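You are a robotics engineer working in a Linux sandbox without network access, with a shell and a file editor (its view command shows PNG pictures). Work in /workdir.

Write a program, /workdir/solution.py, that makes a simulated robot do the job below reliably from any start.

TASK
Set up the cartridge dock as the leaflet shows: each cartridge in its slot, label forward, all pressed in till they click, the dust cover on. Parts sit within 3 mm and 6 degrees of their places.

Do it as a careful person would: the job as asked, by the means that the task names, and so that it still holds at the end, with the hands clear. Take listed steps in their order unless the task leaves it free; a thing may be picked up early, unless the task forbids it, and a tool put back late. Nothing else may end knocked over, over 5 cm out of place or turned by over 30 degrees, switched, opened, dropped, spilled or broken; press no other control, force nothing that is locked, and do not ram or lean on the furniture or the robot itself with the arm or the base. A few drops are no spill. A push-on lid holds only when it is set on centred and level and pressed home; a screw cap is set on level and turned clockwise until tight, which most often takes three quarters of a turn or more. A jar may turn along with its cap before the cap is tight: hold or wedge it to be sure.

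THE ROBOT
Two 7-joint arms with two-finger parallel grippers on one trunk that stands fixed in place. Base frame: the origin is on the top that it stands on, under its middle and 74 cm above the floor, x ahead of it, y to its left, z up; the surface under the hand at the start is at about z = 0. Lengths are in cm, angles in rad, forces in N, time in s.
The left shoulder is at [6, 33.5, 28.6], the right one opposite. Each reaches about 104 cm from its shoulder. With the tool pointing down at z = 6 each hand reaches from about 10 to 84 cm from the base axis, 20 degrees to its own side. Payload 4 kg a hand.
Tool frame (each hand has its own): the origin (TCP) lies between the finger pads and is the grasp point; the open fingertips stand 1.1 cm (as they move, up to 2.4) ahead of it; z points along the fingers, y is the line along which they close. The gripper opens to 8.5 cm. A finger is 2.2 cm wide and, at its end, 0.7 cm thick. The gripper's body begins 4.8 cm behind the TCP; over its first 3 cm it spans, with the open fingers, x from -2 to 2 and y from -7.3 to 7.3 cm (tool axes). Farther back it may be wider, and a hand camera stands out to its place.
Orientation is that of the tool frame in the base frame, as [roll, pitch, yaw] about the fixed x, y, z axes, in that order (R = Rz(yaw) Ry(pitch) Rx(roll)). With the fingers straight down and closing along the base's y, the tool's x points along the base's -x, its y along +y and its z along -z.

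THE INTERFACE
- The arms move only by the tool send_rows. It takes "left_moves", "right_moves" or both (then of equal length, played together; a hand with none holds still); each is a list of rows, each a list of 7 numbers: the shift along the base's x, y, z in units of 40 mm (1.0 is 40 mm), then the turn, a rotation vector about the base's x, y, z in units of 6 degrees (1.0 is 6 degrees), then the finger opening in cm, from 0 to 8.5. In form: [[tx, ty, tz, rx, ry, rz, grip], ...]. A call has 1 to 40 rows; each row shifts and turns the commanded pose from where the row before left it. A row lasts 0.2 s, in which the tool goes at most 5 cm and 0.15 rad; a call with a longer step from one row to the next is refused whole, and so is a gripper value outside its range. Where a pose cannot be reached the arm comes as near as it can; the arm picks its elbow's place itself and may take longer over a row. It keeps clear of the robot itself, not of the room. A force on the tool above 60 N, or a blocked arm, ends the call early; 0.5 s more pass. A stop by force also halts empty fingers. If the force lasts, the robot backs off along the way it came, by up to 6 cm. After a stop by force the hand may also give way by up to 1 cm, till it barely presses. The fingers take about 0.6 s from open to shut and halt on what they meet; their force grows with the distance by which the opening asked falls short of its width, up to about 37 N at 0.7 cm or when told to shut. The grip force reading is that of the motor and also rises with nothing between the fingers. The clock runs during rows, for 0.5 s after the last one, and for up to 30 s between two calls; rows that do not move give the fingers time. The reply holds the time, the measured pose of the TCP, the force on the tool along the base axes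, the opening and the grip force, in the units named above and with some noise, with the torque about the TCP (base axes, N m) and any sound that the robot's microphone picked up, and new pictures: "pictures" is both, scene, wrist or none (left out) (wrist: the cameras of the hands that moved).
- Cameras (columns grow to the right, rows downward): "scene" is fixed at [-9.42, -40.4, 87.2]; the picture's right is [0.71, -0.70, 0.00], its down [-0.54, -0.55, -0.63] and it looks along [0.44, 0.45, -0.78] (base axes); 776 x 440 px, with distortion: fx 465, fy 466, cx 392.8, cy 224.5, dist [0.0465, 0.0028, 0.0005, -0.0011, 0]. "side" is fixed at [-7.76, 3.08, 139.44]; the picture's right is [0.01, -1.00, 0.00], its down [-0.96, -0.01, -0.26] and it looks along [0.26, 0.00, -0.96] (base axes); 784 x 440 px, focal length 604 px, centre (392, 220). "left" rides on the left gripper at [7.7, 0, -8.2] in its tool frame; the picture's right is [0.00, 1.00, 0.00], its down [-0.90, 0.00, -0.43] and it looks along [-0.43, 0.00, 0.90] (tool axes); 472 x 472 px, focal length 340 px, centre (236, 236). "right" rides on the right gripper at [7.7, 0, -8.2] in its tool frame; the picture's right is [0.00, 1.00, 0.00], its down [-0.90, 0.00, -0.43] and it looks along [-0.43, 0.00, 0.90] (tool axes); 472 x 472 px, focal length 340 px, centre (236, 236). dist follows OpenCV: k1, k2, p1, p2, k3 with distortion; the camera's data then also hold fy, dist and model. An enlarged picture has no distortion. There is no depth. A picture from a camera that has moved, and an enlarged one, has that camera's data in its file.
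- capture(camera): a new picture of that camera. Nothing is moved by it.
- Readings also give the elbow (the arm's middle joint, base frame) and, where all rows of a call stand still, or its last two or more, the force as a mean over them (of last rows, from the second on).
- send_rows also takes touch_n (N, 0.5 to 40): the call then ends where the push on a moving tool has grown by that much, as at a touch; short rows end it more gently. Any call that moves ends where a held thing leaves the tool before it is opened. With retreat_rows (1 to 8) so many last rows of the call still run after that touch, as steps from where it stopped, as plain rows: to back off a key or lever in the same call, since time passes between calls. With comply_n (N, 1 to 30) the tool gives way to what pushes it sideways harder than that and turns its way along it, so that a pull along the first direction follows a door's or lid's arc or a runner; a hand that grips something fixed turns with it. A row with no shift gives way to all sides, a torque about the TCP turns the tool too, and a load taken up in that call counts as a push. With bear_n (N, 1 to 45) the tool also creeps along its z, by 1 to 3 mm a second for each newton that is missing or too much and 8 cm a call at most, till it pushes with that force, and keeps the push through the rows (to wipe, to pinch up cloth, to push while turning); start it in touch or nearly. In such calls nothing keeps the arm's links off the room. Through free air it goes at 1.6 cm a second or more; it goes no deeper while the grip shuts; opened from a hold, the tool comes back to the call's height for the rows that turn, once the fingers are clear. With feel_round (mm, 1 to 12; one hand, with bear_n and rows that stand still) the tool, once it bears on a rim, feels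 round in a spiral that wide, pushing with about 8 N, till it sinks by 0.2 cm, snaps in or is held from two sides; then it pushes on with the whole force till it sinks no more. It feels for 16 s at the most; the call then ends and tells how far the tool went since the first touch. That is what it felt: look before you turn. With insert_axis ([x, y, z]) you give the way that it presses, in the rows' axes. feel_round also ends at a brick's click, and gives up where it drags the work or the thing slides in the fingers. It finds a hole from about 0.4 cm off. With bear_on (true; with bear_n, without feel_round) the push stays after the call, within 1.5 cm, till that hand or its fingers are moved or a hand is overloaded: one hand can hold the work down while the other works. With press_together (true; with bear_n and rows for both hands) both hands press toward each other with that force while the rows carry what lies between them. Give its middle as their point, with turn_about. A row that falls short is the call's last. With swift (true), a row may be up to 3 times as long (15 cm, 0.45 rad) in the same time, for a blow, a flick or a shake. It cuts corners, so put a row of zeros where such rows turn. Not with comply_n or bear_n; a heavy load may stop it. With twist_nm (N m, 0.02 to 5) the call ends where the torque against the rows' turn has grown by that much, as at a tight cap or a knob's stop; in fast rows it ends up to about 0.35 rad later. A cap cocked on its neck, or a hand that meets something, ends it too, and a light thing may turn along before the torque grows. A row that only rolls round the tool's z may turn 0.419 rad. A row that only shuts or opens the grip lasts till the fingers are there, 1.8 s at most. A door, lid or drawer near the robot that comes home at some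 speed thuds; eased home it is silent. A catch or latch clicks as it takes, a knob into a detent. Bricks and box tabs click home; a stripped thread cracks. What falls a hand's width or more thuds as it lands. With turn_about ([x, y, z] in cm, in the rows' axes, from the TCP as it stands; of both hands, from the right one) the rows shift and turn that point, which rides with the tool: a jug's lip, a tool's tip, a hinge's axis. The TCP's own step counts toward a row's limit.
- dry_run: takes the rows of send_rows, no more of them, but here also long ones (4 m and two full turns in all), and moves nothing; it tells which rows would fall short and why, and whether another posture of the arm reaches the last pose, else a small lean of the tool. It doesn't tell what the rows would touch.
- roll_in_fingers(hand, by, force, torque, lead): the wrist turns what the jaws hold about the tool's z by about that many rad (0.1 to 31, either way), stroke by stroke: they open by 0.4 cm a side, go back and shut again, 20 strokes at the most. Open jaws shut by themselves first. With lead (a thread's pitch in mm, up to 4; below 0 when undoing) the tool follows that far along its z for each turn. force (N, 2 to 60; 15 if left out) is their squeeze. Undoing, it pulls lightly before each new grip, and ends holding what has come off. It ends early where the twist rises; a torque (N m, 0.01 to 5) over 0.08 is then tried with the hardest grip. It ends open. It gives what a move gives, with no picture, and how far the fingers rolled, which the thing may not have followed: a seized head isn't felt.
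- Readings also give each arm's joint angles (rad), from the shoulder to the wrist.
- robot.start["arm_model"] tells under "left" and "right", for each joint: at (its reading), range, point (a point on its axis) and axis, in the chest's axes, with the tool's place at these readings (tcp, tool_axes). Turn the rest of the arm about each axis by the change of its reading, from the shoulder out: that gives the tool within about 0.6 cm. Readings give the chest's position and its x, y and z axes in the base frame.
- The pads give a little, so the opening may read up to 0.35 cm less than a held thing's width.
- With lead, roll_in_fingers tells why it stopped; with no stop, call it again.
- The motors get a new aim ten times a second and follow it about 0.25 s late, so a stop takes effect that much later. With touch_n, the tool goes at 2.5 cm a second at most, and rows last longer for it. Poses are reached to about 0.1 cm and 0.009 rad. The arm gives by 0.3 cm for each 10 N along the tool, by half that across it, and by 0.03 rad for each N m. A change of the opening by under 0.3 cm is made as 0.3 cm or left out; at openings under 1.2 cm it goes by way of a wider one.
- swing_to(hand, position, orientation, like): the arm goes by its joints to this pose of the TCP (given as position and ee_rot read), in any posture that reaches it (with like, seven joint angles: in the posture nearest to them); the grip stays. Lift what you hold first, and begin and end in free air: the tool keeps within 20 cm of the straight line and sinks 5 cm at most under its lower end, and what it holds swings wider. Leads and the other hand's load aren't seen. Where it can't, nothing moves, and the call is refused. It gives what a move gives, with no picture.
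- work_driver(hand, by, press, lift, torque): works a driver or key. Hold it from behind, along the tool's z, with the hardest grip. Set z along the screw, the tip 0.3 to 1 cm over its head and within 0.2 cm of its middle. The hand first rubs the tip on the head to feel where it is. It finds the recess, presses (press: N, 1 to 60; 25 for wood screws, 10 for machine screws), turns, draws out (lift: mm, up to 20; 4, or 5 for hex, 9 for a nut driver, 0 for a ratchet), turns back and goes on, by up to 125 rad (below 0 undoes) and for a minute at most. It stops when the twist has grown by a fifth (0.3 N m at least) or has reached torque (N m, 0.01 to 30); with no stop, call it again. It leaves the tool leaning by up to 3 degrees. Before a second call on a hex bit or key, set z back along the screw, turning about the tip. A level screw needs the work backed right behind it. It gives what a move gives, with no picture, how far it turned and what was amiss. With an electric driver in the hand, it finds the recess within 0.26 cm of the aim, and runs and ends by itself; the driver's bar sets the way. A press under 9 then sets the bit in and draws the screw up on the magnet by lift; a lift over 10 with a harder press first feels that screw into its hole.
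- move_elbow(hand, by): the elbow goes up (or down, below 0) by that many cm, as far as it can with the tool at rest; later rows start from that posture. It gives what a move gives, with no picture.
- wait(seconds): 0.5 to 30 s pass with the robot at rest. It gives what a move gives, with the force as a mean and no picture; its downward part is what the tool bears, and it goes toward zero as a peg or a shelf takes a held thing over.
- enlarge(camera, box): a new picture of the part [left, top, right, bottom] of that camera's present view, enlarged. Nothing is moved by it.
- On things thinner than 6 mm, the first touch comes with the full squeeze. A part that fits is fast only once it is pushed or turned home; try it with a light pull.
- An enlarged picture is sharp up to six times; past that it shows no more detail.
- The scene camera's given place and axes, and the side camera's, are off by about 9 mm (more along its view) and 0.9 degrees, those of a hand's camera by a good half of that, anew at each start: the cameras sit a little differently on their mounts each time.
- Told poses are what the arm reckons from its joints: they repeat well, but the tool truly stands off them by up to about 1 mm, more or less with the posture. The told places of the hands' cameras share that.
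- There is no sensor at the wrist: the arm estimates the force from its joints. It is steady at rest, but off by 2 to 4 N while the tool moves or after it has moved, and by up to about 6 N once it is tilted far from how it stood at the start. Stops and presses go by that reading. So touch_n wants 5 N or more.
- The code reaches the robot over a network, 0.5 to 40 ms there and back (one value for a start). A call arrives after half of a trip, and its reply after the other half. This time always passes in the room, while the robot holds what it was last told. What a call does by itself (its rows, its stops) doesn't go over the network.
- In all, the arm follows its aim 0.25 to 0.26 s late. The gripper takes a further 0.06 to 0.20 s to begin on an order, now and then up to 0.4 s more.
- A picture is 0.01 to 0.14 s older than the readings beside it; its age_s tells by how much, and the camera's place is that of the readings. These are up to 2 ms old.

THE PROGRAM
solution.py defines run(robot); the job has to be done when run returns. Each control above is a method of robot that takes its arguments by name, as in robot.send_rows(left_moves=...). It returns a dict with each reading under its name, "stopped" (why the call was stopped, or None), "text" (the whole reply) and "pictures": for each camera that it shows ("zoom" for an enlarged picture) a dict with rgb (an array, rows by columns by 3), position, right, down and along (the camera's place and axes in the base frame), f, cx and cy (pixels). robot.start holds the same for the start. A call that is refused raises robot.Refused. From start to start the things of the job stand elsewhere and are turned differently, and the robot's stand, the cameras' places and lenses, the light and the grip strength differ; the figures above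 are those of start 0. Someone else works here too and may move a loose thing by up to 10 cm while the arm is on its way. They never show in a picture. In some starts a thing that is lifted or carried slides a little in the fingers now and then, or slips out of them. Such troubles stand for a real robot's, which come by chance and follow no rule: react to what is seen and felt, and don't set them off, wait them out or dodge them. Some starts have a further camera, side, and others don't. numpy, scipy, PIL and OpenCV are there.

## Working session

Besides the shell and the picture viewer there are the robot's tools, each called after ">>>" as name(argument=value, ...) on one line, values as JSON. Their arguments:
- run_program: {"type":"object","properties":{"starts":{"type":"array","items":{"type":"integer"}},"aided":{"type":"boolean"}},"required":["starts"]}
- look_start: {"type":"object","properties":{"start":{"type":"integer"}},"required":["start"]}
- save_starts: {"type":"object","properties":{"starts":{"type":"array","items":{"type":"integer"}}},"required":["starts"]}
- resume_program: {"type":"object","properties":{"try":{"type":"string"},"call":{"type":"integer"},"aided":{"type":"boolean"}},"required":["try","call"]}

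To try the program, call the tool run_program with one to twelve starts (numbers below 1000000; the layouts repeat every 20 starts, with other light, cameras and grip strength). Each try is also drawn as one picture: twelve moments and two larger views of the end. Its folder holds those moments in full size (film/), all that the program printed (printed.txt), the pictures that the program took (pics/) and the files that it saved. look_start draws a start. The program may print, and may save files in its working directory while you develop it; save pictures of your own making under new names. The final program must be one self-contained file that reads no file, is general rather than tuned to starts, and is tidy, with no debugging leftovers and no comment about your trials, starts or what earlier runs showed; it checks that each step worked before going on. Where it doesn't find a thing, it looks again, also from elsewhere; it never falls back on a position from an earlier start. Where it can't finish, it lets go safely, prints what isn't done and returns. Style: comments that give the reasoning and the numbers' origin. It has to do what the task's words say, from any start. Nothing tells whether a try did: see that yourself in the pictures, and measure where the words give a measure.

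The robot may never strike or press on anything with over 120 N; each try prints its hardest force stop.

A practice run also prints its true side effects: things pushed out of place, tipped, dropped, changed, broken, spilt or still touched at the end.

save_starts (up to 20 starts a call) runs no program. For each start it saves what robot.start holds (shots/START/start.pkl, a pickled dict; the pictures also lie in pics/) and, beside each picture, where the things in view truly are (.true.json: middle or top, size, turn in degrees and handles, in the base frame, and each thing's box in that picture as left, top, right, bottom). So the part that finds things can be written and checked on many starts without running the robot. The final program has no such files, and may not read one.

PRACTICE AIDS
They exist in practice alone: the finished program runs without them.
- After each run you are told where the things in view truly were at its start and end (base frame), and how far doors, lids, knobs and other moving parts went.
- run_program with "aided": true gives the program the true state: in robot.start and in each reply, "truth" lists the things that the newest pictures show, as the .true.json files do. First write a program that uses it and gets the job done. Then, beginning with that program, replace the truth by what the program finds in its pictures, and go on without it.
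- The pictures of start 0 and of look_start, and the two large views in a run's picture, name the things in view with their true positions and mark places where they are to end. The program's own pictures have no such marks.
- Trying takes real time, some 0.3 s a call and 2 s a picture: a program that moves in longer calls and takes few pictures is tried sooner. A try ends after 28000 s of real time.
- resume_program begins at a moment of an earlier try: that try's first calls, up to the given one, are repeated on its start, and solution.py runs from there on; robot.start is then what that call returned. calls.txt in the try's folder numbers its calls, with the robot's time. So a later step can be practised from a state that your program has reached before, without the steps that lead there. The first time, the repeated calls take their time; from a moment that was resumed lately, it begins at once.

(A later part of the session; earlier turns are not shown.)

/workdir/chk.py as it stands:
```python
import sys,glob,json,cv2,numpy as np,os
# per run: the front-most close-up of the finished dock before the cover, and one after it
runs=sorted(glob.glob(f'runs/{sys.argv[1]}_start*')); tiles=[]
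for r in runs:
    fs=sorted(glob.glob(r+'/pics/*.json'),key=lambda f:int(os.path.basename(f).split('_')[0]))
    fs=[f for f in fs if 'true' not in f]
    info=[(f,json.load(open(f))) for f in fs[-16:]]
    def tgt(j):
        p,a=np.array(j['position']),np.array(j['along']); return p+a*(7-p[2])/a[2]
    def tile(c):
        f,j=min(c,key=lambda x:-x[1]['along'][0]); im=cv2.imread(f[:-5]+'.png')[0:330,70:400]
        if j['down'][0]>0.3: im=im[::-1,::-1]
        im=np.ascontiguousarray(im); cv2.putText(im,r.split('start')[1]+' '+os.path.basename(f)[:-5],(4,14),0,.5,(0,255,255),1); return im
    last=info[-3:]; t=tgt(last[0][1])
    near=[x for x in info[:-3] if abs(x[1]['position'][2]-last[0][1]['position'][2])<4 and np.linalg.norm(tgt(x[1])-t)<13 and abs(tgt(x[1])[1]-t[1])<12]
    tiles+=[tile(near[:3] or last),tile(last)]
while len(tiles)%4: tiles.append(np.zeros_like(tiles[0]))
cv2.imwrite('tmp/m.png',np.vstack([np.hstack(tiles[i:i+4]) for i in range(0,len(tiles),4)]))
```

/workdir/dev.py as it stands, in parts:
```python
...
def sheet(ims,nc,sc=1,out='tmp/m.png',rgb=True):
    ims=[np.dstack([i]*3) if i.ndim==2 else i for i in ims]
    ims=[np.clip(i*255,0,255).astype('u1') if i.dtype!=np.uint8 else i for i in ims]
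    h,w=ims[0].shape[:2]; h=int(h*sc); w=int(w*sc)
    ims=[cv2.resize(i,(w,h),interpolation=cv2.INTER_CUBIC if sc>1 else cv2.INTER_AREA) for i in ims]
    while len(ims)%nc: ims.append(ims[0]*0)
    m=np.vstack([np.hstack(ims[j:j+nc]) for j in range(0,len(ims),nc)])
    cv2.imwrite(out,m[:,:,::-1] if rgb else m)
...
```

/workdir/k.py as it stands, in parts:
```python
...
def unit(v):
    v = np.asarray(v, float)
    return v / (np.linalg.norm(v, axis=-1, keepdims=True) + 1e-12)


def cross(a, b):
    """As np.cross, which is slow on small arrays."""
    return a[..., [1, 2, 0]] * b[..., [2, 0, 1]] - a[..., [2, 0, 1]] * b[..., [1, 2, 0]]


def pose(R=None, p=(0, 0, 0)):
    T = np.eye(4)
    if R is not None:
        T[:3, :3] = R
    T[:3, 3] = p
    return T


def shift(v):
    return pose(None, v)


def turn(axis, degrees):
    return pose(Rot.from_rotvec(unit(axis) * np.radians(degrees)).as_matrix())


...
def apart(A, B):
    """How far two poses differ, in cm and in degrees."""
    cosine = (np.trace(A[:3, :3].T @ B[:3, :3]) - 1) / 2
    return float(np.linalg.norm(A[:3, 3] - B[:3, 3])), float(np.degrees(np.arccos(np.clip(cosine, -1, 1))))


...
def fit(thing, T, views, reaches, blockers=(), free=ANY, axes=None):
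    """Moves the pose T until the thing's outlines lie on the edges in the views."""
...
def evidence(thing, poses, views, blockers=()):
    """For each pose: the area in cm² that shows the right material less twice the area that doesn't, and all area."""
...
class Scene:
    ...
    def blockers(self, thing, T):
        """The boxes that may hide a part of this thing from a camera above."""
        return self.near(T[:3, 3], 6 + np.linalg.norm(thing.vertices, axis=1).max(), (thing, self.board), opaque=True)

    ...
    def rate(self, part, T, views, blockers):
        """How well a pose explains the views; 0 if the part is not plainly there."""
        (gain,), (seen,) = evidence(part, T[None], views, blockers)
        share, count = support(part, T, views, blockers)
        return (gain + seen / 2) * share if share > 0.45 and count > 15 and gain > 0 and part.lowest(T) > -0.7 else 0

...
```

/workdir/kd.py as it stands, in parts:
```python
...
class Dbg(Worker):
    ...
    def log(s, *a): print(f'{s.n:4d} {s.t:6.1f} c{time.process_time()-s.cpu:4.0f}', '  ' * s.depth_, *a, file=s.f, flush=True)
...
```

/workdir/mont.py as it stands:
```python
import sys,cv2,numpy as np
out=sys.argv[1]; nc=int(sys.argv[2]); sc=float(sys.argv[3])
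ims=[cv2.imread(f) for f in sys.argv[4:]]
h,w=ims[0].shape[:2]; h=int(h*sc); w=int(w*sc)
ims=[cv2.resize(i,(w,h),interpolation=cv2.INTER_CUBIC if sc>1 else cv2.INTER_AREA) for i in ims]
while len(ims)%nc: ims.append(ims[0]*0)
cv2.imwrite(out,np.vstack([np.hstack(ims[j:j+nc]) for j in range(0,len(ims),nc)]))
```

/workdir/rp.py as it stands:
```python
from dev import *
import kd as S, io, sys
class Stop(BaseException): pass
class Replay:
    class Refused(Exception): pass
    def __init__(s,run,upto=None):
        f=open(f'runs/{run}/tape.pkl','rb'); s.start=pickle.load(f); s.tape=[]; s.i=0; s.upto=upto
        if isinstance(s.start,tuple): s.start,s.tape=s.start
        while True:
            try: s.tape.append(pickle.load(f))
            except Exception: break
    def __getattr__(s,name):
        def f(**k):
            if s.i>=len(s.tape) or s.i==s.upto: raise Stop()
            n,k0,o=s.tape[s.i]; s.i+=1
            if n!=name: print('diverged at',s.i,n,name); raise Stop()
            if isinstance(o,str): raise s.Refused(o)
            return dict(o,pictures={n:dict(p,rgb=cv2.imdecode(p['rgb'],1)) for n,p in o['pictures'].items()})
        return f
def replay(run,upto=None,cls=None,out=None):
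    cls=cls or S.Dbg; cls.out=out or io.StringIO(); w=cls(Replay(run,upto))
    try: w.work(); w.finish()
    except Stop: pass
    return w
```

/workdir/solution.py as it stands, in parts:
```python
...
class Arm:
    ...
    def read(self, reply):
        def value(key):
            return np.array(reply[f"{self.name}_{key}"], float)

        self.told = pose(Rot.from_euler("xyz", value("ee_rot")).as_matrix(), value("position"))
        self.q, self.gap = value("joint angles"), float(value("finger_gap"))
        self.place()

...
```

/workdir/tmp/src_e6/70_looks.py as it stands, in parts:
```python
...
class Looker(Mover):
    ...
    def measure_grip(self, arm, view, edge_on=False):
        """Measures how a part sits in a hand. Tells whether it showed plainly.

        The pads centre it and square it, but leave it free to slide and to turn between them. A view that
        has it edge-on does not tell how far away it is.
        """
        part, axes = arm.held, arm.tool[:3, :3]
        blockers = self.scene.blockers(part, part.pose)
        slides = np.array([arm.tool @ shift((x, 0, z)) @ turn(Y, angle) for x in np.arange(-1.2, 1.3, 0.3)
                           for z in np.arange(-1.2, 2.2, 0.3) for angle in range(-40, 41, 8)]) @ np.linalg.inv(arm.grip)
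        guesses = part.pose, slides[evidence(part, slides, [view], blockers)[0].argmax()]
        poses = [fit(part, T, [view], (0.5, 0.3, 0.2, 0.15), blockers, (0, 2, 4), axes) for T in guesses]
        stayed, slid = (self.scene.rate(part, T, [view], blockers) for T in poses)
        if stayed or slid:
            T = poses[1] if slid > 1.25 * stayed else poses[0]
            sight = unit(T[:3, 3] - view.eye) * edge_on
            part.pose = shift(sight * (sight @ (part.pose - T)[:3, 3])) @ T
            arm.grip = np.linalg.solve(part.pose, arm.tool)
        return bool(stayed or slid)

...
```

```bash
cd /workdir && cat > hw.py <<'EOF'
from rp import *
import sys
class W(S.Dbg):
    def measure_grip(s,arm,view,edge_on=False):
        part=arm.held; before=part.pose.copy()
        if edge_on:
            axes=arm.tool[:3,:3]; bl=s.scene.blockers(part,part.pose)
            slides=np.array([arm.tool@S.shift((x,0,z))@S.turn(S.Y,a) for x in np.arange(-1.2,1.3,.3) for z in np.arange(-1.2,2.2,.3) for a in range(-40,41,8)])@np.linalg.inv(arm.grip)
            ev=lambda T:S.evidence(part,T[None],[view],bl)[0][0]
            g=part.pose,slides[S.evidence(part,slides,[view],bl)[0].argmax()]
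            P=[S.fit(part,T,[view],(.5,.3,.2,.15),bl,(0,2,4),axes) for T in g]
            a,b=(s.scene.rate(part,T,[view],bl) for T in P)
            # what a sideways slide of the true part would leave at the expected place
            side=S.unit(np.cross(arm.tool[:3,1],before[:3,3]-view.eye))
            fake=[round(float(ev(S.shift(side*d)@before)),1) for d in (-1,-.6,.6,1)]
            print(sys.argv[1][-6:],s.n,part.name[:6],'gain %.1f'%ev(before),'rates %.1f %.1f'%(a,b),'SLID' if b>1.25*a else '','CHANGED' if b>1.25*a and ev(before)>=0 else '',np.round(S.apart(P[0],P[1]),1).tolist(),fake,flush=True)
        return super().measure_grip(arm,view,edge_on)
replay(sys.argv[1],None,W)
EOF
export OMP_NUM_THREADS=1 OPENBLAS_NUM_THREADS=1; nproc; time (ls runs | grep ^041 | xargs -P $(nproc) -I{} sh -c 'python hw.py {} > tmp/hw_{}.txt 2>&1'); cat tmp/hw_041*.txt | grep -c gain;  cat tmp/hw_041*.txt | grep -E "SLID|gain -|diverged|Error"; cat tmp/hw_041_start915412.txt
```

```text
1
Still running in the background as job /tmp/bash_jobs.1000/e5183bfc69c1 (pid 17879).
```

```bash
cat /tmp/bash_jobs.1000/e5183bfc69c1/stdout; cd /workdir; cat tmp/hw_041*.txt | grep gain | python -c "
import sys,re,numpy as np
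F=np.array([eval(l[l.rindex('['):]) for l in sys.stdin]); print('share refuted for a false place at -1,-.6,.6,1 cm',(F<0).mean(0))"
```

```text
1
140
915403 216 green  gain 2.8 rates 0.0 3.3 SLID CHANGED [2.6, 40.8] [-0.9, -1.9, 0.2, -9.4]
915403 356 red ca gain 0.5 rates 0.0 2.4 SLID CHANGED [1.9, 2.6] [1.0, 0.8, -1.0, -2.3]
915403 366 red ca gain -8.0 rates 0.0 3.0 SLID  [1.7, 7.5] [0.1, -5.7, -6.2, -4.8]
915403 369 red ca gain 3.7 rates 2.0 3.2 SLID CHANGED [1.1, 28.3] [2.1, 3.0, 0.4, -2.0]
915403 550 orange gain 5.5 rates 0.0 4.7 SLID CHANGED [0.1, 9.3] [-13.3, -1.8, -3.1, -5.7]
915411 146 yellow gain 4.7 rates 3.3 4.7 SLID CHANGED [1.0, 7.4] [-9.2, -7.0, -4.2, -15.4]
915412 84 purple gain -5.2 rates 6.7 3.4   [0.1, 4.3] [-11.2, -9.5, 4.4, -1.3]
915412 329 red ca gain 5.7 rates 6.2 8.5 SLID CHANGED [0.0, 1.5] [-13.7, -2.2, -6.8, -9.1]
915413 198 yellow gain -6.7 rates 0.0 0.0   [1.0, 2.1] [-15.3, -10.2, -10.2, -9.3]
915413 201 yellow gain -6.1 rates 0.0 0.0   [2.9, 38.0] [-16.3, -9.9, -11.1, -11.7]
915412 84 purple gain -5.2 rates 6.7 3.4   [0.1, 4.3] [-11.2, -9.5, 4.4, -1.3]
915412 87 purple gain 7.8 rates 8.5 8.5   [0.0, 0.0] [-7.1, -3.7, -2.5, -14.7]
915412 148 yellow gain 4.0 rates 5.4 5.4   [0.0, 0.0] [-6.9, -6.1, -2.2, -14.2]
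915412 151 yellow gain 3.7 rates 4.4 4.4   [0.0, 0.0] [-4.0, -3.8, -3.3, -14.6]
915412 217 green  gain 1.1 rates 8.5 8.5   [0.0, 0.1] [-11.3, -3.8, -9.2, -10.9]
915412 220 green  gain 8.5 rates 11.8 11.8   [0.0, 0.0] [-16.6, -3.4, -3.0, -6.0]
Setback: the green cartridge slipped out of the left hand.
915412 269 green  gain 5.3 rates 6.1 6.1   [0.0, 0.0] [-13.0, -1.2, -6.7, -8.4]
915412 272 green  gain 6.0 rates 6.3 6.3   [0.0, 0.0] [-13.0, -2.3, -3.3, -5.0]
915412 329 red ca gain 5.7 rates 6.2 8.5 SLID CHANGED [0.0, 1.5] [-13.7, -2.2, -6.8, -9.1]
915412 332 red ca gain 6.2 rates 7.2 7.0   [0.0, 0.0] [-12.4, -1.4, -4.9, -6.8]
915412 396 blue c gain 6.8 rates 5.6 5.6   [0.0, 0.0] [-12.7, 0.4, -6.7, -10.3]
915412 399 blue c gain 7.4 rates 8.6 8.6   [0.0, 0.0] [-14.5, -2.1, -4.4, -7.8]
Setback: the orange cartridge slipped out of the left hand.
915412 494 orange gain 4.5 rates 6.4 6.4   [0.0, 0.1] [-9.1, -0.4, -5.0, -6.4]
915412 497 orange gain 4.3 rates 5.5 5.6   [0.0, 0.1] [-8.4, -0.0, -3.8, -6.0]
Setback: the orange cartridge slipped out of the left hand.
share refuted for a false place at -1,-.6,.6,1 cm [0.97857143 0.92142857 0.87142857 1.        ]
```

```bash
cd /workdir && awk '$1>=175 && $1<=250' runs/041_start915413/log.txt | cut -c1-170; cat > pv.py <<'EOF'
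from rp import *
r=Replay(sys.argv[1]); ims=[]
for n in map(int,sys.argv[2:]):
    o=r.tape[n-1][2]; ims+= [cv2.imdecode(p['rgb'],1) for p in o['pictures'].values()]
sheet(ims,3,0.9)
EOF
python pv.py 041_start915413 198 201
```

```text
 178  325.6 c  49  locate -> at [27.6, -6.4, 1.6]
 178  325.6 c  52  take right yellow cartridge w5.6 play1.2 tilt1 area0.30
 182  338.3 c  53    confirm -> at [27.5, -6.4, 1.7]
 185  341.8 c  53    confirm -> at [27.5, -6.4, 1.7]
 188  346.3 c  53     gap 5.61 force [-1.2 -0.3 -1.2]
 190  349.2 c  53  hand_over right
 194  355.5 c  53    take left yellow cartridge w1.6 play1.2 tilt52 area0.94
 198  362.5 c  54      measure_grip -> slid [0. 0.] same at [38.4, -20.1, 15.4] => at [38.4, -20.1, 15.4]
 201  366.1 c  54      measure_grip -> slid [0. 0.] same at [38.4, -20.1, 15.4] => at [38.4, -20.1, 15.4]
 204  370.5 c  54       gap 1.61 force [-0.5  0.6  0. ]
 208  377.7 c  54  insert left
 219  394.1 c  55      measure_grip -> slid [0.14 0.93]  at [38.3, 5.4, 13.7] => at [38.3, 5.4, 13.5]
 227  407.4 c  56    press left
 228  410.0 c  56      !! touch [2.0, -0.0, 2.0] 1.61 proud 0.47
 229  413.0 c  56      !! touch heard: snap [1.0, 1.0, 2.0] 1.61 proud 0.02
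 231  415.9 c  56      let_go off dock [0.05 0.23]
 231  415.9 c  56  dock at [36.0, 3.0, 4.3]
 231  415.9 c  56  locate green cartridge
 241  429.4 c  59  locate -> at [31.2, 28.8, 1.7]
 243  442.8 c  64  take right green cartridge w4.2 play0.6 tilt2 area0.28
 248  450.9 c  64    confirm -> at [31.1, 28.8, 1.7]
```

View /workdir/tmp/m.png

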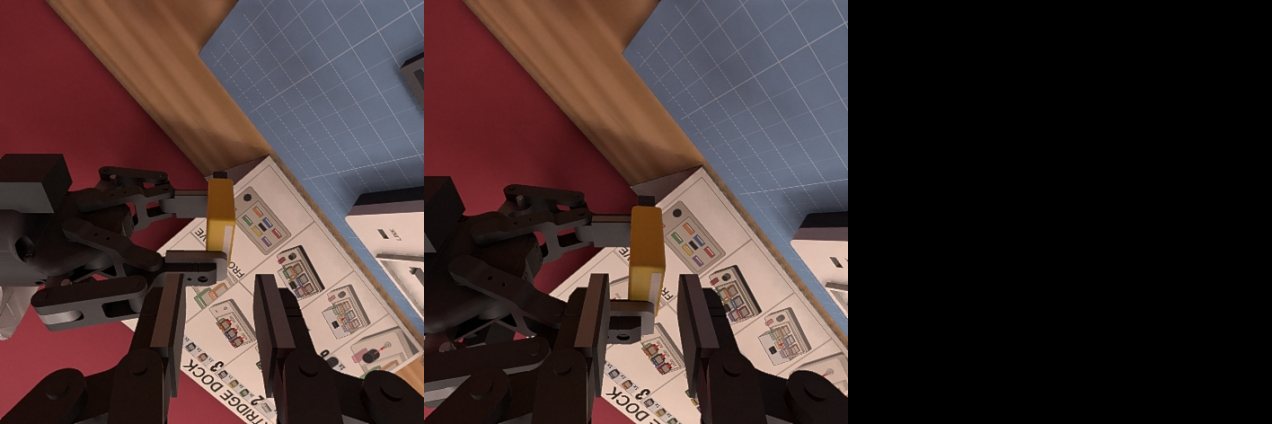

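```bash
cd /workdir && python - <<'EOF'
p='src/70_looks.py'; s=open(p).read()
old="""        stayed, slid = (self.scene.rate(part, T, [view], blockers) for T in poses)
        if stayed or slid:
"""
new="""        stayed, slid = (self.scene.rate(part, T, [view], blockers) for T in poses)
        # Edge-on, the room behind a shaded part can pass for it. But a cartridge is only 1.6 cm thick, so after a
        # true slide its old place shows other colours.
        if edge_on and evidence(part, part.pose[None], [view], blockers)[0][0] >= 0:
            slid = 0
        if stayed or slid:
"""
assert s.count(old)==1
open(p,'w').write(s.replace(old,new))
EOF
cat src/*.py > solution.py && diff final_040.py solution.py; awk 'length>120' solution.py | wc -l; python -c "import solution"; sed -n '/^185\|^ 680/,$p' runs/041_start915403/log.txt | cut -c1-150 | tail -32
```

```text
1599a1600,1603
>         # Edge-on, the room behind a shaded part can pass for it. But a cartridge is only 1.6 cm thick, so after a
>         # true slide its old place shows other colours.
>         if edge_on and evidence(part, part.pose[None], [view], blockers)[0][0] >= 0:
>             slid = 0
0
 687 1155.2 c 111    confirm -> at [47.1, 38.7, 4.0]
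 690 1159.1 c 111     gap 1.41 force [ 0.5 -1.8 -1.2]
 692 1162.0 c 111  insert left
 702 1177.5 c 112      measure_grip -> slid [0.12 0.02]  at [35.9, 10.4, 15.7] => at [35.9, 10.3, 15.6]
 710 1191.9 c 112    press left
 711 1193.8 c 112      !! touch [2.0, -3.0, -1.0] 1.41 proud 0.25
 712 1195.6 c 112      !! touch [2.0, -2.0, -0.0] 1.41 proud 0.25
 714 1198.4 c 112      let_go off dock [0.27 0.39]
 714 1198.4 c 112  dock at [35.9, 8.0, 4.3]
 714 1198.4 c 112  check_dock
 724 1210.5 c 113    SETBACK in check_dock the dust cover is not in its place 
Setback: the dust cover is not in its place.
 724 1210.5 c 113  recover
 725 1212.2 c 113  locate dust cover
 734 1222.4 c 114  locate -> at [35.8, 10.3, 8.0]
 734 1222.4 c 114  take left dust cover w1.4 play1.2 tilt2 area0.65
 738 1228.7 c 114    confirm -> at [35.9, 10.3, 8.0]
 741 1232.2 c 115    confirm -> at [35.9, 10.3, 8.0]
 744 1236.2 c 115     gap 1.41 force [ 3.7 -0.3  0.8]
 746 1239.0 c 115  insert left
 753 1250.5 c 116      measure_grip -> slid [0.1  0.01]  at [35.9, 10.4, 15.6] => at [35.9, 10.3, 15.7]
 761 1264.5 c 116    press left
 762 1266.0 c 116      !! touch [0.0, -0.0, 1.0] 1.41 proud 0.59
 763 1267.2 c 116      !! touch [1.0, -0.0, -2.0] 1.41 proud 0.54
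 764 1282.0 c 116      !! sank [4.0, 0.0, 3.0] 1.41 proud -0.06
 764 1282.0 c 116      FEEL ['the left tool went since the first touch: [-0.03, 0.16, -0.52]']
 765 1283.8 c 116      !! touch [3.0, 0.0, 1.0] 1.41 proud -0.06
 767 1286.6 c 116      let_go off dock [0.06 1.85]
 767 1286.6 c 116  dock at [35.9, 8.1, 4.3]
 767 1286.6 c 116  check_dock
 777 1299.2 c 116  finish
 778 1302.9 c 116  dock at [35.9, 8.0, 4.3] [0.1, 0.6, -0.1, 0.2, 0.0, -0.9, 0.1] [1.3, 0.3, -0.7, 0.1, -0.4, -0.3, 0.2]
```

```bash
cd /workdir && cat > cv.py <<'EOF'
import glob,re
for f in sorted(glob.glob('runs/0[234]*/log.txt')):
    L=open(f).read().splitlines(); cover=False; cur=None; out=[]
    for l in L:
        if ' take ' in l: cover='dust cover' in l
        if not cover: continue
        if ' press ' in l and 'SETBACK' not in l: cur=[]; out.append(cur)
        elif cur is not None and 'proud' in l: cur.append(('F' if 'touch' not in l else '')+l.split()[-1])
        elif cur is not None and 'not in its place' in l and 'Setback' in l: cur.append('CHECKFAIL')
        elif cur is not None and 'did not go' in l and 'Setback' in l: cur.append('NOHOME')
    if out: print(f.split('/')[1].replace('_start',':'),'|'.join(' '.join(c) for c in out),end=';  ')
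EOF
python cv.py; echo; grep -n "travel" solution.py
```

```text
020:41 0.47 F-0.05 -0.05;  020:62 0.60 F0.02 0.02;  020:69 0.59 -0.11;  020:70 0.63 F-0.02 -0.02;  020:71 0.44 F0.10 0.09;  020:72 0.61 -0.07;  020:73 0.48 F-0.03 -0.04;  020:74 0.45 F-0.07 -0.06;  020:75 0.33 F0.01 0.01;  020:76 0.00 0.00;  021:70 0.66 F0.08 0.08;  021:72 0.00 0.00;  021:73 0.06 0.05;  021:76 0.56 F-0.02 -0.02;  022:80 0.51 0.21 CHECKFAIL;  022:81 0.30 -0.05;  022:82 0.10 0.08;  023:44 0.47 0.01;  023:80 0.56 F0.03 0.02;  023:83 0.04 0.04;  023:84 0.50 0.03;  023:85 0.18 0.16;  023:86 0.01 0.00;  023:87 0.00 0.00;  023:88 0.51 0.08;  023:96 0.46 F-0.13 -0.12;  023:98 0.67 F0.06 0.06;  024:101 0.09 0.08;  024:102 0.04 0.04;  024:105 0.01 -0.00;  024:107 -0.07 -0.07;  024:109 0.55 F-0.02 -0.02;  028:201 -0.03 -0.02;  028:223 0.04 0.04;  028:312 -0.03 -0.03;  028:335 0.62 NOHOME|0.06 0.06;  028:359 -0.11;  041:915403 0.25 0.25 CHECKFAIL|0.59 0.54 F-0.06 -0.06;  041:915410 0.02 0.03;  041:915411 0.02 0.02;  041:915412 0.57 0.56 F-0.02 -0.02;  041:915413 0.06 0.02;  041:915414 0.05 0.05;  041:915415 0.02 0.02;  041:915416 0.46 0.46 -0.08;  041:915417 0.80 0.77 0.23;  041:915418 0.06 0.05;  041:915419 0.02 0.02;  
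502:    def travel(self, arm, goal):
508:        if not self.travel(arm, goal):
693:    def __init__(self, name, solids, marks, outlined, pinches, place, travel,
701:        self.travel = travel    # how far it sinks from the first touch till it is home
1452:            if self.travel(arm, q):
1935:            if np.linalg.norm(off[:2, 3]) < 0.5 and off[2, 3] < part.travel + 0.3 and apart(off, np.eye(4))[1] < 12:
2026:        self.line(arm, shift((part.travel + 1.5) * Z) @ tool, step=1.0, touch_n=TOUCH)
2027:        self.line(arm, shift((part.travel + 0.4) * Z) @ tool, step=0.4, touch_n=TOUCH)
2038:            return proud() > max(part.travel - 0.4, part.travel / 2)
2051:        if proud() < part.travel - 0.15 and self.snaps == before:
```

>>> run_program(starts=[915403])

```text
start 915403: the program ran to its end; ended at 1055 s after 611 calls; force stops 0; side effects: none; picture: runs/042_start915403/film.png
truly, at the start (base frame, cm): dust cover middle [47.2, 38.7, 4.0], turned 158.0 degrees; purple design cartridge middle [14.0, 19.3, 1.2], turned -45.0 degrees; yellow design cartridge middle [30.8, -20.8, 1.7], turned -142.0 degrees; green design cartridge middle [30.8, 34.5, 1.7], turned -51.0 degrees; red design cartridge middle [15.1, 0.4, 1.4], turned -100.0 degrees; blue design cartridge middle [26.9, 23.9, 1.7], turned -111.0 degrees; orange design cartridge middle [17.1, 11.7, 1.7], turned -13.0 degrees; link stick middle [22.0, 8.0, 3.2], turned -90.0 degrees; selector knob middle [20.6, -29.9, 0.9], turned 102.0 degrees; cartridge dock middle [36.0, 8.0, 3.2], turned -90.0 degrees; dock leaflet middle [59.9, 7.9, 13.3], turned -89.0 degrees; blue project board middle [32.5, 8.0, 1.0], turned -90.0 degrees
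truly, at the end (base frame, cm): dust cover middle [35.9, 10.5, 7.7], turned 90.0 degrees; purple design cartridge middle [38.3, 15.8, 5.7], turned -91.0 degrees; yellow design cartridge middle [38.3, 10.4, 5.7], turned -91.0 degrees; green design cartridge middle [38.3, 5.0, 5.7], turned -90.0 degrees; red design cartridge middle [33.6, 15.8, 5.7], turned -90.0 degrees; blue design cartridge middle [33.7, 10.4, 5.7], turned -90.0 degrees; orange design cartridge middle [33.7, 5.0, 5.7], turned -90.0 degrees; link stick middle [39.0, -1.4, 5.2], turned -90.0 degrees; selector knob middle [33.2, -1.4, 5.3], turned 108.0 degrees
Setback: the knob is not where it was.
The dock is set up.
```

>>> run_program(starts=[731201,731203,731204,731206,731208,731211,731213,731215,731217,731218])

```text
start 731201: the program ran to its end; ended at 1007 s after 552 calls; force stops 0; side effects: none; picture: runs/043_start731201/film.png
truly, at the start (base frame, cm): dust cover middle [44.0, 34.6, 4.3], turned -80.0 degrees; purple design cartridge middle [18.0, -6.5, 1.7], turned -177.0 degrees; yellow design cartridge middle [28.2, -23.4, 1.7], turned 93.0 degrees; green design cartridge middle [27.2, 25.0, 3.7], turned -167.0 degrees; red design cartridge middle [13.8, 15.5, 1.1], turned 93.0 degrees; blue design cartridge middle [24.1, -0.2, 1.7], turned -58.0 degrees; orange design cartridge middle [13.7, -21.1, 1.2], turned 121.0 degrees; link stick middle [22.0, 3.0, 3.2], turned -90.0 degrees; selector knob middle [17.8, -33.9, 0.9], turned -131.0 degrees; dock leaflet middle [60.2, 1.0, 13.3], turned -90.0 degrees; cartridge dock middle [36.0, 3.0, 3.2], turned -90.0 degrees; blue project board middle [32.5, 3.0, 1.0], turned -90.0 degrees
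truly, at the end (base frame, cm): dust cover middle [36.0, 5.4, 7.7], turned -90.0 degrees; purple design cartridge middle [38.3, 10.8, 5.7], turned -90.0 degrees; yellow design cartridge middle [38.3, 5.4, 5.7], turned -90.0 degrees; green design cartridge middle [38.3, 0.0, 5.7], turned -90.0 degrees; red design cartridge middle [33.7, 10.8, 5.7], turned -90.0 degrees; blue design cartridge middle [33.7, 5.4, 5.7], turned -90.0 degrees; orange design cartridge middle [33.7, 0.0, 5.7], turned -90.0 degrees; link stick middle [39.0, -6.4, 5.2], turned -90.0 degrees; selector knob middle [33.2, -6.4, 5.3], turned -110.0 degrees
The dock is set up.

start 731203: the program ran to its end; ended at 1093 s after 663 calls; force stops 0; side effects: none; picture: runs/043_start731203/film.png
truly, at the start (base frame, cm): dust cover middle [47.2, 38.7, 4.0], turned 158.0 degrees; purple design cartridge middle [14.0, 19.3, 1.2], turned -45.0 degrees; yellow design cartridge middle [30.8, -20.8, 1.7], turned -142.0 degrees; green design cartridge middle [30.8, 34.5, 1.7], turned -51.0 degrees; red design cartridge middle [15.1, 0.4, 1.4], turned -100.0 degrees; blue design cartridge middle [26.9, 23.9, 1.7], turned -111.0 degrees; orange design cartridge middle [17.1, 11.7, 1.7], turned -13.0 degrees; link stick middle [22.0, 8.0, 3.2], turned -90.0 degrees; selector knob middle [20.6, -29.9, 0.9], turned 102.0 degrees; dock leaflet middle [59.9, 7.9, 13.3], turned -89.0 degrees; cartridge dock middle [36.0, 8.0, 3.2], turned -90.0 degrees; blue project board middle [32.5, 8.0, 1.0], turned -90.0 degrees
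truly, at the end (base frame, cm): dust cover middle [36.0, 10.4, 7.7], turned 90.0 degrees; purple design cartridge middle [38.3, 15.8, 5.7], turned -91.0 degrees; yellow design cartridge middle [38.3, 10.4, 5.7], turned -90.0 degrees; green design cartridge middle [38.3, 5.0, 5.7], turned -90.0 degrees; red design cartridge middle [33.7, 15.8, 5.7], turned -90.0 degrees; blue design cartridge middle [33.7, 10.5, 5.7], turned -91.0 degrees; orange design cartridge middle [33.7, 5.0, 5.7], turned -90.0 degrees; link stick middle [38.9, -1.4, 5.2], turned -90.0 degrees; selector knob middle [33.1, -1.4, 5.3], turned 101.0 degrees
Setback: the yellow cartridge slipped out of the left hand.
Setback: the yellow cartridge slipped out of the left hand.
The dock is set up.

start 731204: the program ran to its end; ended at 1092 s after 599 calls; force stops 0; side effects: none; picture: runs/043_start731204/film.png
truly, at the start (base frame, cm): dust cover middle [41.0, 20.5, 4.3], turned -90.0 degrees; purple design cartridge middle [23.3, 24.3, 1.7], turned 105.0 degrees; yellow design cartridge middle [34.5, -31.1, 1.7], turned -76.0 degrees; green design cartridge middle [30.2, 24.4, 1.7], turned 165.0 degrees; red design cartridge middle [18.0, -23.3, 1.7], turned 150.0 degrees; blue design cartridge middle [21.6, 19.1, 3.7], turned -172.0 degrees; orange design cartridge middle [18.5, -3.1, 1.7], turned -179.0 degrees; link stick middle [22.0, -2.0, 3.2], turned -90.0 degrees; selector knob middle [17.5, -33.3, 1.8], turned 83.0 degrees; dock leaflet middle [59.9, 2.5, 13.3], turned -89.0 degrees; cartridge dock middle [36.0, -2.0, 3.2], turned -90.0 degrees; blue project board middle [32.5, -2.0, 1.0], turned -90.0 degrees
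truly, at the end (base frame, cm): dust cover middle [36.0, 0.4, 7.7], turned -90.0 degrees; purple design cartridge middle [38.3, 5.8, 5.7], turned -90.0 degrees; yellow design cartridge middle [38.3, 0.4, 5.7], turned -89.0 degrees; green design cartridge middle [38.3, -5.0, 5.7], turned -90.0 degrees; red design cartridge middle [33.7, 5.8, 5.7], turned -90.0 degrees; blue design cartridge middle [33.7, 0.4, 5.7], turned -90.0 degrees; orange design cartridge middle [33.7, -5.0, 5.7], turned -90.0 degrees; link stick middle [39.0, -11.4, 5.2], turned -90.0 degrees; selector knob middle [33.2, -11.4, 5.3], turned 64.0 degrees
Setback: the green cartridge is not where it was.
The dock is set up.

start 731206: the program ran to its end; ended at 950 s after 549 calls; force stops 0; side effects: none; picture: runs/043_start731206/film.png
truly, at the start (base frame, cm): dust cover middle [34.3, 39.2, 4.3], turned -9.0 degrees; purple design cartridge middle [15.9, 18.4, 1.6], turned -122.0 degrees; yellow design cartridge middle [38.9, -14.0, 1.7], turned -75.0 degrees; green design cartridge middle [26.9, 24.3, 1.7], turned 39.0 degrees; red design cartridge middle [25.3, 18.7, 3.7], turned -95.0 degrees; blue design cartridge middle [27.0, 8.4, 1.7], turned 83.0 degrees; orange design cartridge middle [25.2, -24.5, 1.7], turned 161.0 degrees; link stick middle [22.0, 8.0, 3.2], turned -90.0 degrees; selector knob middle [10.7, -19.2, 0.9], turned 16.0 degrees; dock leaflet middle [59.5, 8.0, 13.3], turned -90.0 degrees; cartridge dock middle [36.0, 8.0, 3.2], turned -90.0 degrees; blue project board middle [32.5, 8.0, 1.0], turned -90.0 degrees
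truly, at the end (base frame, cm): dust cover middle [36.0, 10.5, 7.7], turned -90.0 degrees; purple design cartridge middle [38.3, 15.8, 5.7], turned -90.0 degrees; yellow design cartridge middle [38.3, 10.4, 5.7], turned -90.0 degrees; green design cartridge middle [38.3, 5.0, 5.7], turned -90.0 degrees; red design cartridge middle [33.7, 15.8, 5.7], turned -90.0 degrees; blue design cartridge middle [33.7, 10.4, 5.7], turned -90.0 degrees; orange design cartridge middle [33.7, 5.0, 5.7], turned -91.0 degrees; link stick middle [39.0, -1.4, 5.2], turned -90.0 degrees; selector knob middle [33.2, -1.4, 5.3], turned 17.0 degrees
The dock is set up.

start 731208: the program ran to its end; ended at 975 s after 541 calls; force stops 0; side effects: none; picture: runs/043_start731208/film.png
truly, at the start (base frame, cm): dust cover middle [40.0, 30.5, 4.3], turned -81.0 degrees; purple design cartridge middle [20.6, -10.1, 3.7], turned 150.0 degrees; yellow design cartridge middle [26.1, -19.5, 1.7], turned 173.0 degrees; green design cartridge middle [30.5, 23.0, 3.7], turned 0.0 degrees; red design cartridge middle [26.0, -2.5, 1.7], turned 176.0 degrees; blue design cartridge middle [20.3, 26.1, 1.7], turned 119.0 degrees; orange design cartridge middle [13.2, 0.9, 0.8], turned -175.0 degrees; link stick middle [22.0, 3.0, 3.2], turned -90.0 degrees; selector knob middle [21.8, -30.9, 1.4], turned 146.0 degrees; dock leaflet middle [59.5, 3.0, 13.3], turned -90.0 degrees; cartridge dock middle [36.0, 3.0, 3.2], turned -90.0 degrees; blue project board middle [32.5, 3.0, 1.0], turned -90.0 degrees
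truly, at the end (base frame, cm): dust cover middle [35.9, 5.3, 7.7], turned -90.0 degrees; purple design cartridge middle [38.3, 10.8, 5.7], turned -90.0 degrees; yellow design cartridge middle [38.3, 5.4, 5.7], turned -90.0 degrees; green design cartridge middle [38.3, 0.0, 5.7], turned -90.0 degrees; red design cartridge middle [33.7, 10.8, 5.7], turned -90.0 degrees; blue design cartridge middle [33.7, 5.4, 5.7], turned -90.0 degrees; orange design cartridge middle [33.7, 0.0, 5.7], turned -90.0 degrees; link stick middle [39.0, -6.4, 5.2], turned -90.0 degrees; selector knob middle [33.2, -6.4, 5.3], turned 103.0 degrees
The dock is set up.

start 731211: the program ran to its end; ended at 1014 s after 605 calls; force stops 0; side effects: none; picture: runs/043_start731211/film.png
truly, at the start (base frame, cm): dust cover middle [41.0, 30.5, 4.3], turned -90.0 degrees; purple design cartridge middle [17.9, 27.8, 1.7], turned -168.0 degrees; yellow design cartridge middle [28.0, -7.4, 1.7], turned -103.0 degrees; green design cartridge middle [31.4, 37.1, 1.7], turned 138.0 degrees; red design cartridge middle [15.5, -1.3, 1.5], turned -145.0 degrees; blue design cartridge middle [16.3, 5.8, 1.7], turned 86.0 degrees; orange design cartridge middle [20.3, -13.7, 1.7], turned -104.0 degrees; link stick middle [22.0, 8.0, 3.2], turned -90.0 degrees; selector knob middle [19.4, -20.7, 1.8], turned 25.0 degrees; dock leaflet middle [60.0, 20.5, 13.3], turned -90.0 degrees; cartridge dock middle [36.0, 8.0, 3.2], turned -90.0 degrees; blue project board middle [32.5, 8.0, 1.0], turned -90.0 degrees
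truly, at the end (base frame, cm): dust cover middle [36.0, 10.4, 7.7], turned -90.0 degrees; purple design cartridge middle [38.3, 15.8, 5.7], turned -90.0 degrees; yellow design cartridge middle [38.3, 10.4, 5.7], turned -90.0 degrees; green design cartridge middle [38.3, 5.0, 5.7], turned -90.0 degrees; red design cartridge middle [33.7, 15.8, 5.7], turned -90.0 degrees; blue design cartridge middle [33.7, 10.4, 5.7], turned -90.0 degrees; orange design cartridge middle [33.7, 5.1, 5.8], turned -90.0 degrees; link stick middle [39.0, -1.4, 5.2], turned -90.0 degrees; selector knob middle [33.2, -1.4, 5.3], turned 62.0 degrees
Setback: the knob is not where it was.
The dock is set up.

start 731213: the program ran to its end; ended at 1239 s after 707 calls; force stops 0; side effects: none; picture: runs/043_start731213/film.png
truly, at the start (base frame, cm): dust cover middle [41.0, 25.5, 4.3], turned -90.0 degrees; purple design cartridge middle [13.8, -1.9, 1.1], turned 101.0 degrees; yellow design cartridge middle [27.6, -6.4, 1.7], turned -5.0 degrees; green design cartridge middle [31.2, 28.8, 1.7], turned -177.0 degrees; red design cartridge middle [25.2, 28.5, 1.7], turned 166.0 degrees; blue design cartridge middle [19.4, 0.2, 1.7], turned 35.0 degrees; orange design cartridge middle [25.0, -25.2, 1.7], turned -114.0 degrees; link stick middle [22.0, 3.0, 3.2], turned -90.0 degrees; selector knob middle [22.9, -33.5, 0.9], turned 68.0 degrees; dock leaflet middle [60.1, 4.7, 13.3], turned -91.0 degrees; cartridge dock middle [36.0, 3.0, 3.2], turned -90.0 degrees; blue project board middle [32.5, 3.0, 1.0], turned -90.0 degrees
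truly, at the end (base frame, cm): dust cover middle [36.0, 5.4, 7.7], turned -90.0 degrees; purple design cartridge middle [38.3, 10.8, 5.7], turned -90.0 degrees; yellow design cartridge middle [38.3, 5.4, 5.7], turned -90.0 degrees; green design cartridge middle [38.3, 0.0, 5.7], turned -90.0 degrees; red design cartridge middle [33.7, 10.8, 5.7], turned -90.0 degrees; blue design cartridge middle [33.7, 5.4, 5.7], turned -90.0 degrees; orange design cartridge middle [33.7, 0.0, 5.7], turned -90.0 degrees; link stick middle [39.0, -6.4, 5.2], turned -90.0 degrees; selector knob middle [33.2, -6.4, 5.3], turned 27.0 degrees
Setback: the green cartridge is not where it was.
Setback: the orange cartridge slipped out of the left hand.
Setback: the orange cartridge slipped out of the right hand.
Setback: the knob slipped out of the left hand.
The dock is set up.

start 731215: the program ran to its end; ended at 1060 s after 603 calls; force stops 0; side effects: none; picture: runs/043_start731215/film.png
truly, at the start (base frame, cm): dust cover middle [41.0, 25.5, 4.3], turned -90.0 degrees; purple design cartridge middle [17.5, -11.8, 1.7], turned 153.0 degrees; yellow design cartridge middle [31.0, -13.7, 3.7], turned 169.0 degrees; green design cartridge middle [31.2, 27.5, 1.7], turned -122.0 degrees; red design cartridge middle [16.8, 15.1, 1.7], turned 179.0 degrees; blue design cartridge middle [19.9, 25.7, 1.7], turned -46.0 degrees; orange design cartridge middle [25.4, -31.0, 1.4], turned -162.0 degrees; link stick middle [22.0, 3.0, 3.2], turned -90.0 degrees; selector knob middle [23.0, -24.5, 1.8], turned -90.0 degrees; dock leaflet middle [59.5, 3.0, 13.3], turned -90.0 degrees; cartridge dock middle [36.0, 3.0, 3.2], turned -90.0 degrees; blue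 project board middle [32.5, 3.0, 1.0], turned -90.0 degrees
truly, at the end (base frame, cm): dust cover middle [36.0, 5.5, 7.7], turned -90.0 degrees; purple design cartridge middle [38.3, 10.8, 5.7], turned -90.0 degrees; yellow design cartridge middle [38.3, 5.4, 5.7], turned -90.0 degrees; green design cartridge middle [38.3, 0.0, 5.7], turned -90.0 degrees; red design cartridge middle [33.7, 10.8, 5.7], turned -90.0 degrees; blue design cartridge middle [33.7, 5.4, 5.7], turned -90.0 degrees; orange design cartridge middle [33.7, 0.0, 5.7], turned -90.0 degrees; link stick middle [39.0, -6.4, 5.2], turned -90.0 degrees; selector knob middle [33.2, -6.4, 5.3], turned -82.0 degrees
truly, parts that move: door turns from 0 (shut) to 100 (open) degrees: 0 at the start, 0 to 0 on the way, 0 at the end
Setback: the orange cartridge is not where it was.
The dock is set up.

start 731217: the program ran to its end; ended at 1001 s after 583 calls; force stops 0; side effects: none; picture: runs/043_start731217/film.png
truly, at the start (base frame, cm): dust cover middle [39.9, 32.2, 4.3], turned 86.0 degrees; purple design cartridge middle [25.6, 4.2, 1.7], turned 108.0 degrees; yellow design cartridge middle [30.3, -19.2, 1.7], turned -70.0 degrees; green design cartridge middle [27.7, 24.2, 1.7], turned -121.0 degrees; red design cartridge middle [17.4, 20.8, 1.7], turned -35.0 degrees; blue design cartridge middle [25.5, 36.7, 1.7], turned 37.0 degrees; orange design cartridge middle [25.3, -5.2, 1.7], turned 168.0 degrees; link stick middle [22.0, 8.0, 3.2], turned -90.0 degrees; selector knob middle [15.5, -24.1, 1.4], turned 112.0 degrees; dock leaflet middle [59.5, 8.0, 13.3], turned -90.0 degrees; cartridge dock middle [36.0, 8.0, 3.2], turned -90.0 degrees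; blue project board middle [32.5, 8.0, 1.0], turned -90.0 degrees
truly, at the end (base frame, cm): dust cover middle [36.0, 10.4, 7.7], turned 90.0 degrees; purple design cartridge middle [38.2, 15.8, 5.7], turned -90.0 degrees; yellow design cartridge middle [38.2, 10.4, 5.7], turned -90.0 degrees; green design cartridge middle [38.2, 5.0, 5.7], turned -90.0 degrees; red design cartridge middle [33.7, 15.7, 5.8], turned -90.0 degrees; blue design cartridge middle [33.6, 10.4, 5.7], turned -90.0 degrees; orange design cartridge middle [33.6, 5.0, 5.7], turned -90.0 degrees; link stick middle [38.9, -1.4, 5.2], turned -90.0 degrees; selector knob middle [33.1, -1.4, 5.3], turned 179.0 degrees
The dock is set up.

start 731218: the program ran to its end; ended at 931 s after 565 calls; force stops 0; side effects: none; picture: runs/043_start731218/film.png
truly, at the start (base frame, cm): dust cover middle [41.0, 30.5, 4.3], turned -90.0 degrees; purple design cartridge middle [14.4, -7.2, 1.2], turned -73.0 degrees; yellow design cartridge middle [35.8, -18.6, 1.7], turned -93.0 degrees; green design cartridge middle [26.9, 32.5, 1.7], turned 23.0 degrees; red design cartridge middle [19.3, 3.5, 1.7], turned -81.0 degrees; blue design cartridge middle [19.3, 33.3, 1.7], turned 77.0 degrees; orange design cartridge middle [24.8, -5.9, 1.7], turned -99.0 degrees; link stick middle [22.0, 8.0, 3.2], turned -90.0 degrees; selector knob middle [17.1, -23.0, 1.8], turned 89.0 degrees; dock leaflet middle [59.7, 10.4, 13.3], turned -90.0 degrees; cartridge dock middle [36.0, 8.0, 3.2], turned -90.0 degrees; blue project board middle [32.5, 8.0, 1.0], turned -90.0 degrees
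truly, at the end (base frame, cm): dust cover middle [35.9, 10.3, 7.7], turned -90.0 degrees; purple design cartridge middle [38.3, 15.8, 5.7], turned -90.0 degrees; yellow design cartridge middle [38.3, 10.4, 5.7], turned -90.0 degrees; green design cartridge middle [38.3, 5.0, 5.7], turned -90.0 degrees; red design cartridge middle [33.7, 15.8, 5.7], turned -90.0 degrees; blue design cartridge middle [33.7, 10.4, 5.7], turned -90.0 degrees; orange design cartridge middle [33.7, 5.0, 5.7], turned -90.0 degrees; link stick middle [39.0, -1.4, 5.2], turned -90.0 degrees; selector knob middle [33.2, -1.4, 5.3], turned 122.0 degrees
The dock is set up.
```

```bash
cd /workdir && cp solution.py final_043.py && cmp solution.py runs/043_start731218/solution.py && echo "same file as tried" && export OMP_NUM_THREADS=1 && python chk.py 043 && cp tmp/m.png tmp/chk043.png && python mont.py tmp/end043.png 4 0.5 $(for d in runs/043_*; do ls $d/film/11_*; done) && grep -nE "open\(|pickle|truth|import |TODO|debug|start [0-9]" solution.py; sed -n 1,22p solution.py
```

```text
same file as tried
14:import collections
15:import contextlib
16:import copy
17:import functools
18:import itertools
20:import cv2
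21:import numpy as np
22:from scipy import ndimage
23:from scipy.spatial.distance import cdist
24:from scipy.spatial.transform import Rotation as Rot
"""Sets up the cartridge dock as its leaflet shows.

The leaflet's order is: the back row (purple, yellow, green), the front row (red, blue, orange), the link
stick, the selector knob and the dust cover.

The hand cameras survey the table and are calibrated on the dock, anew with each picture that shows it. Each
part is then measured from close by, by fitting its model to the edges in three pictures, and taken by a grip
for which there is room. A part that lies down goes to the other hand, or is stood up on the board, so that it
can be pressed in from above with its label forward. Over the dock, the grip and the dock are measured once
more, and the part is let go only when it has clicked home. The dock is looked over before and after the cover
goes on. Whatever does not work out raises a Setback, after which the program looks again and goes on from the
state that it finds.
"""
import collections
import contextlib
import copy
import functools
import itertools

import cv2
import numpy as np
from scipy import ndimage
```

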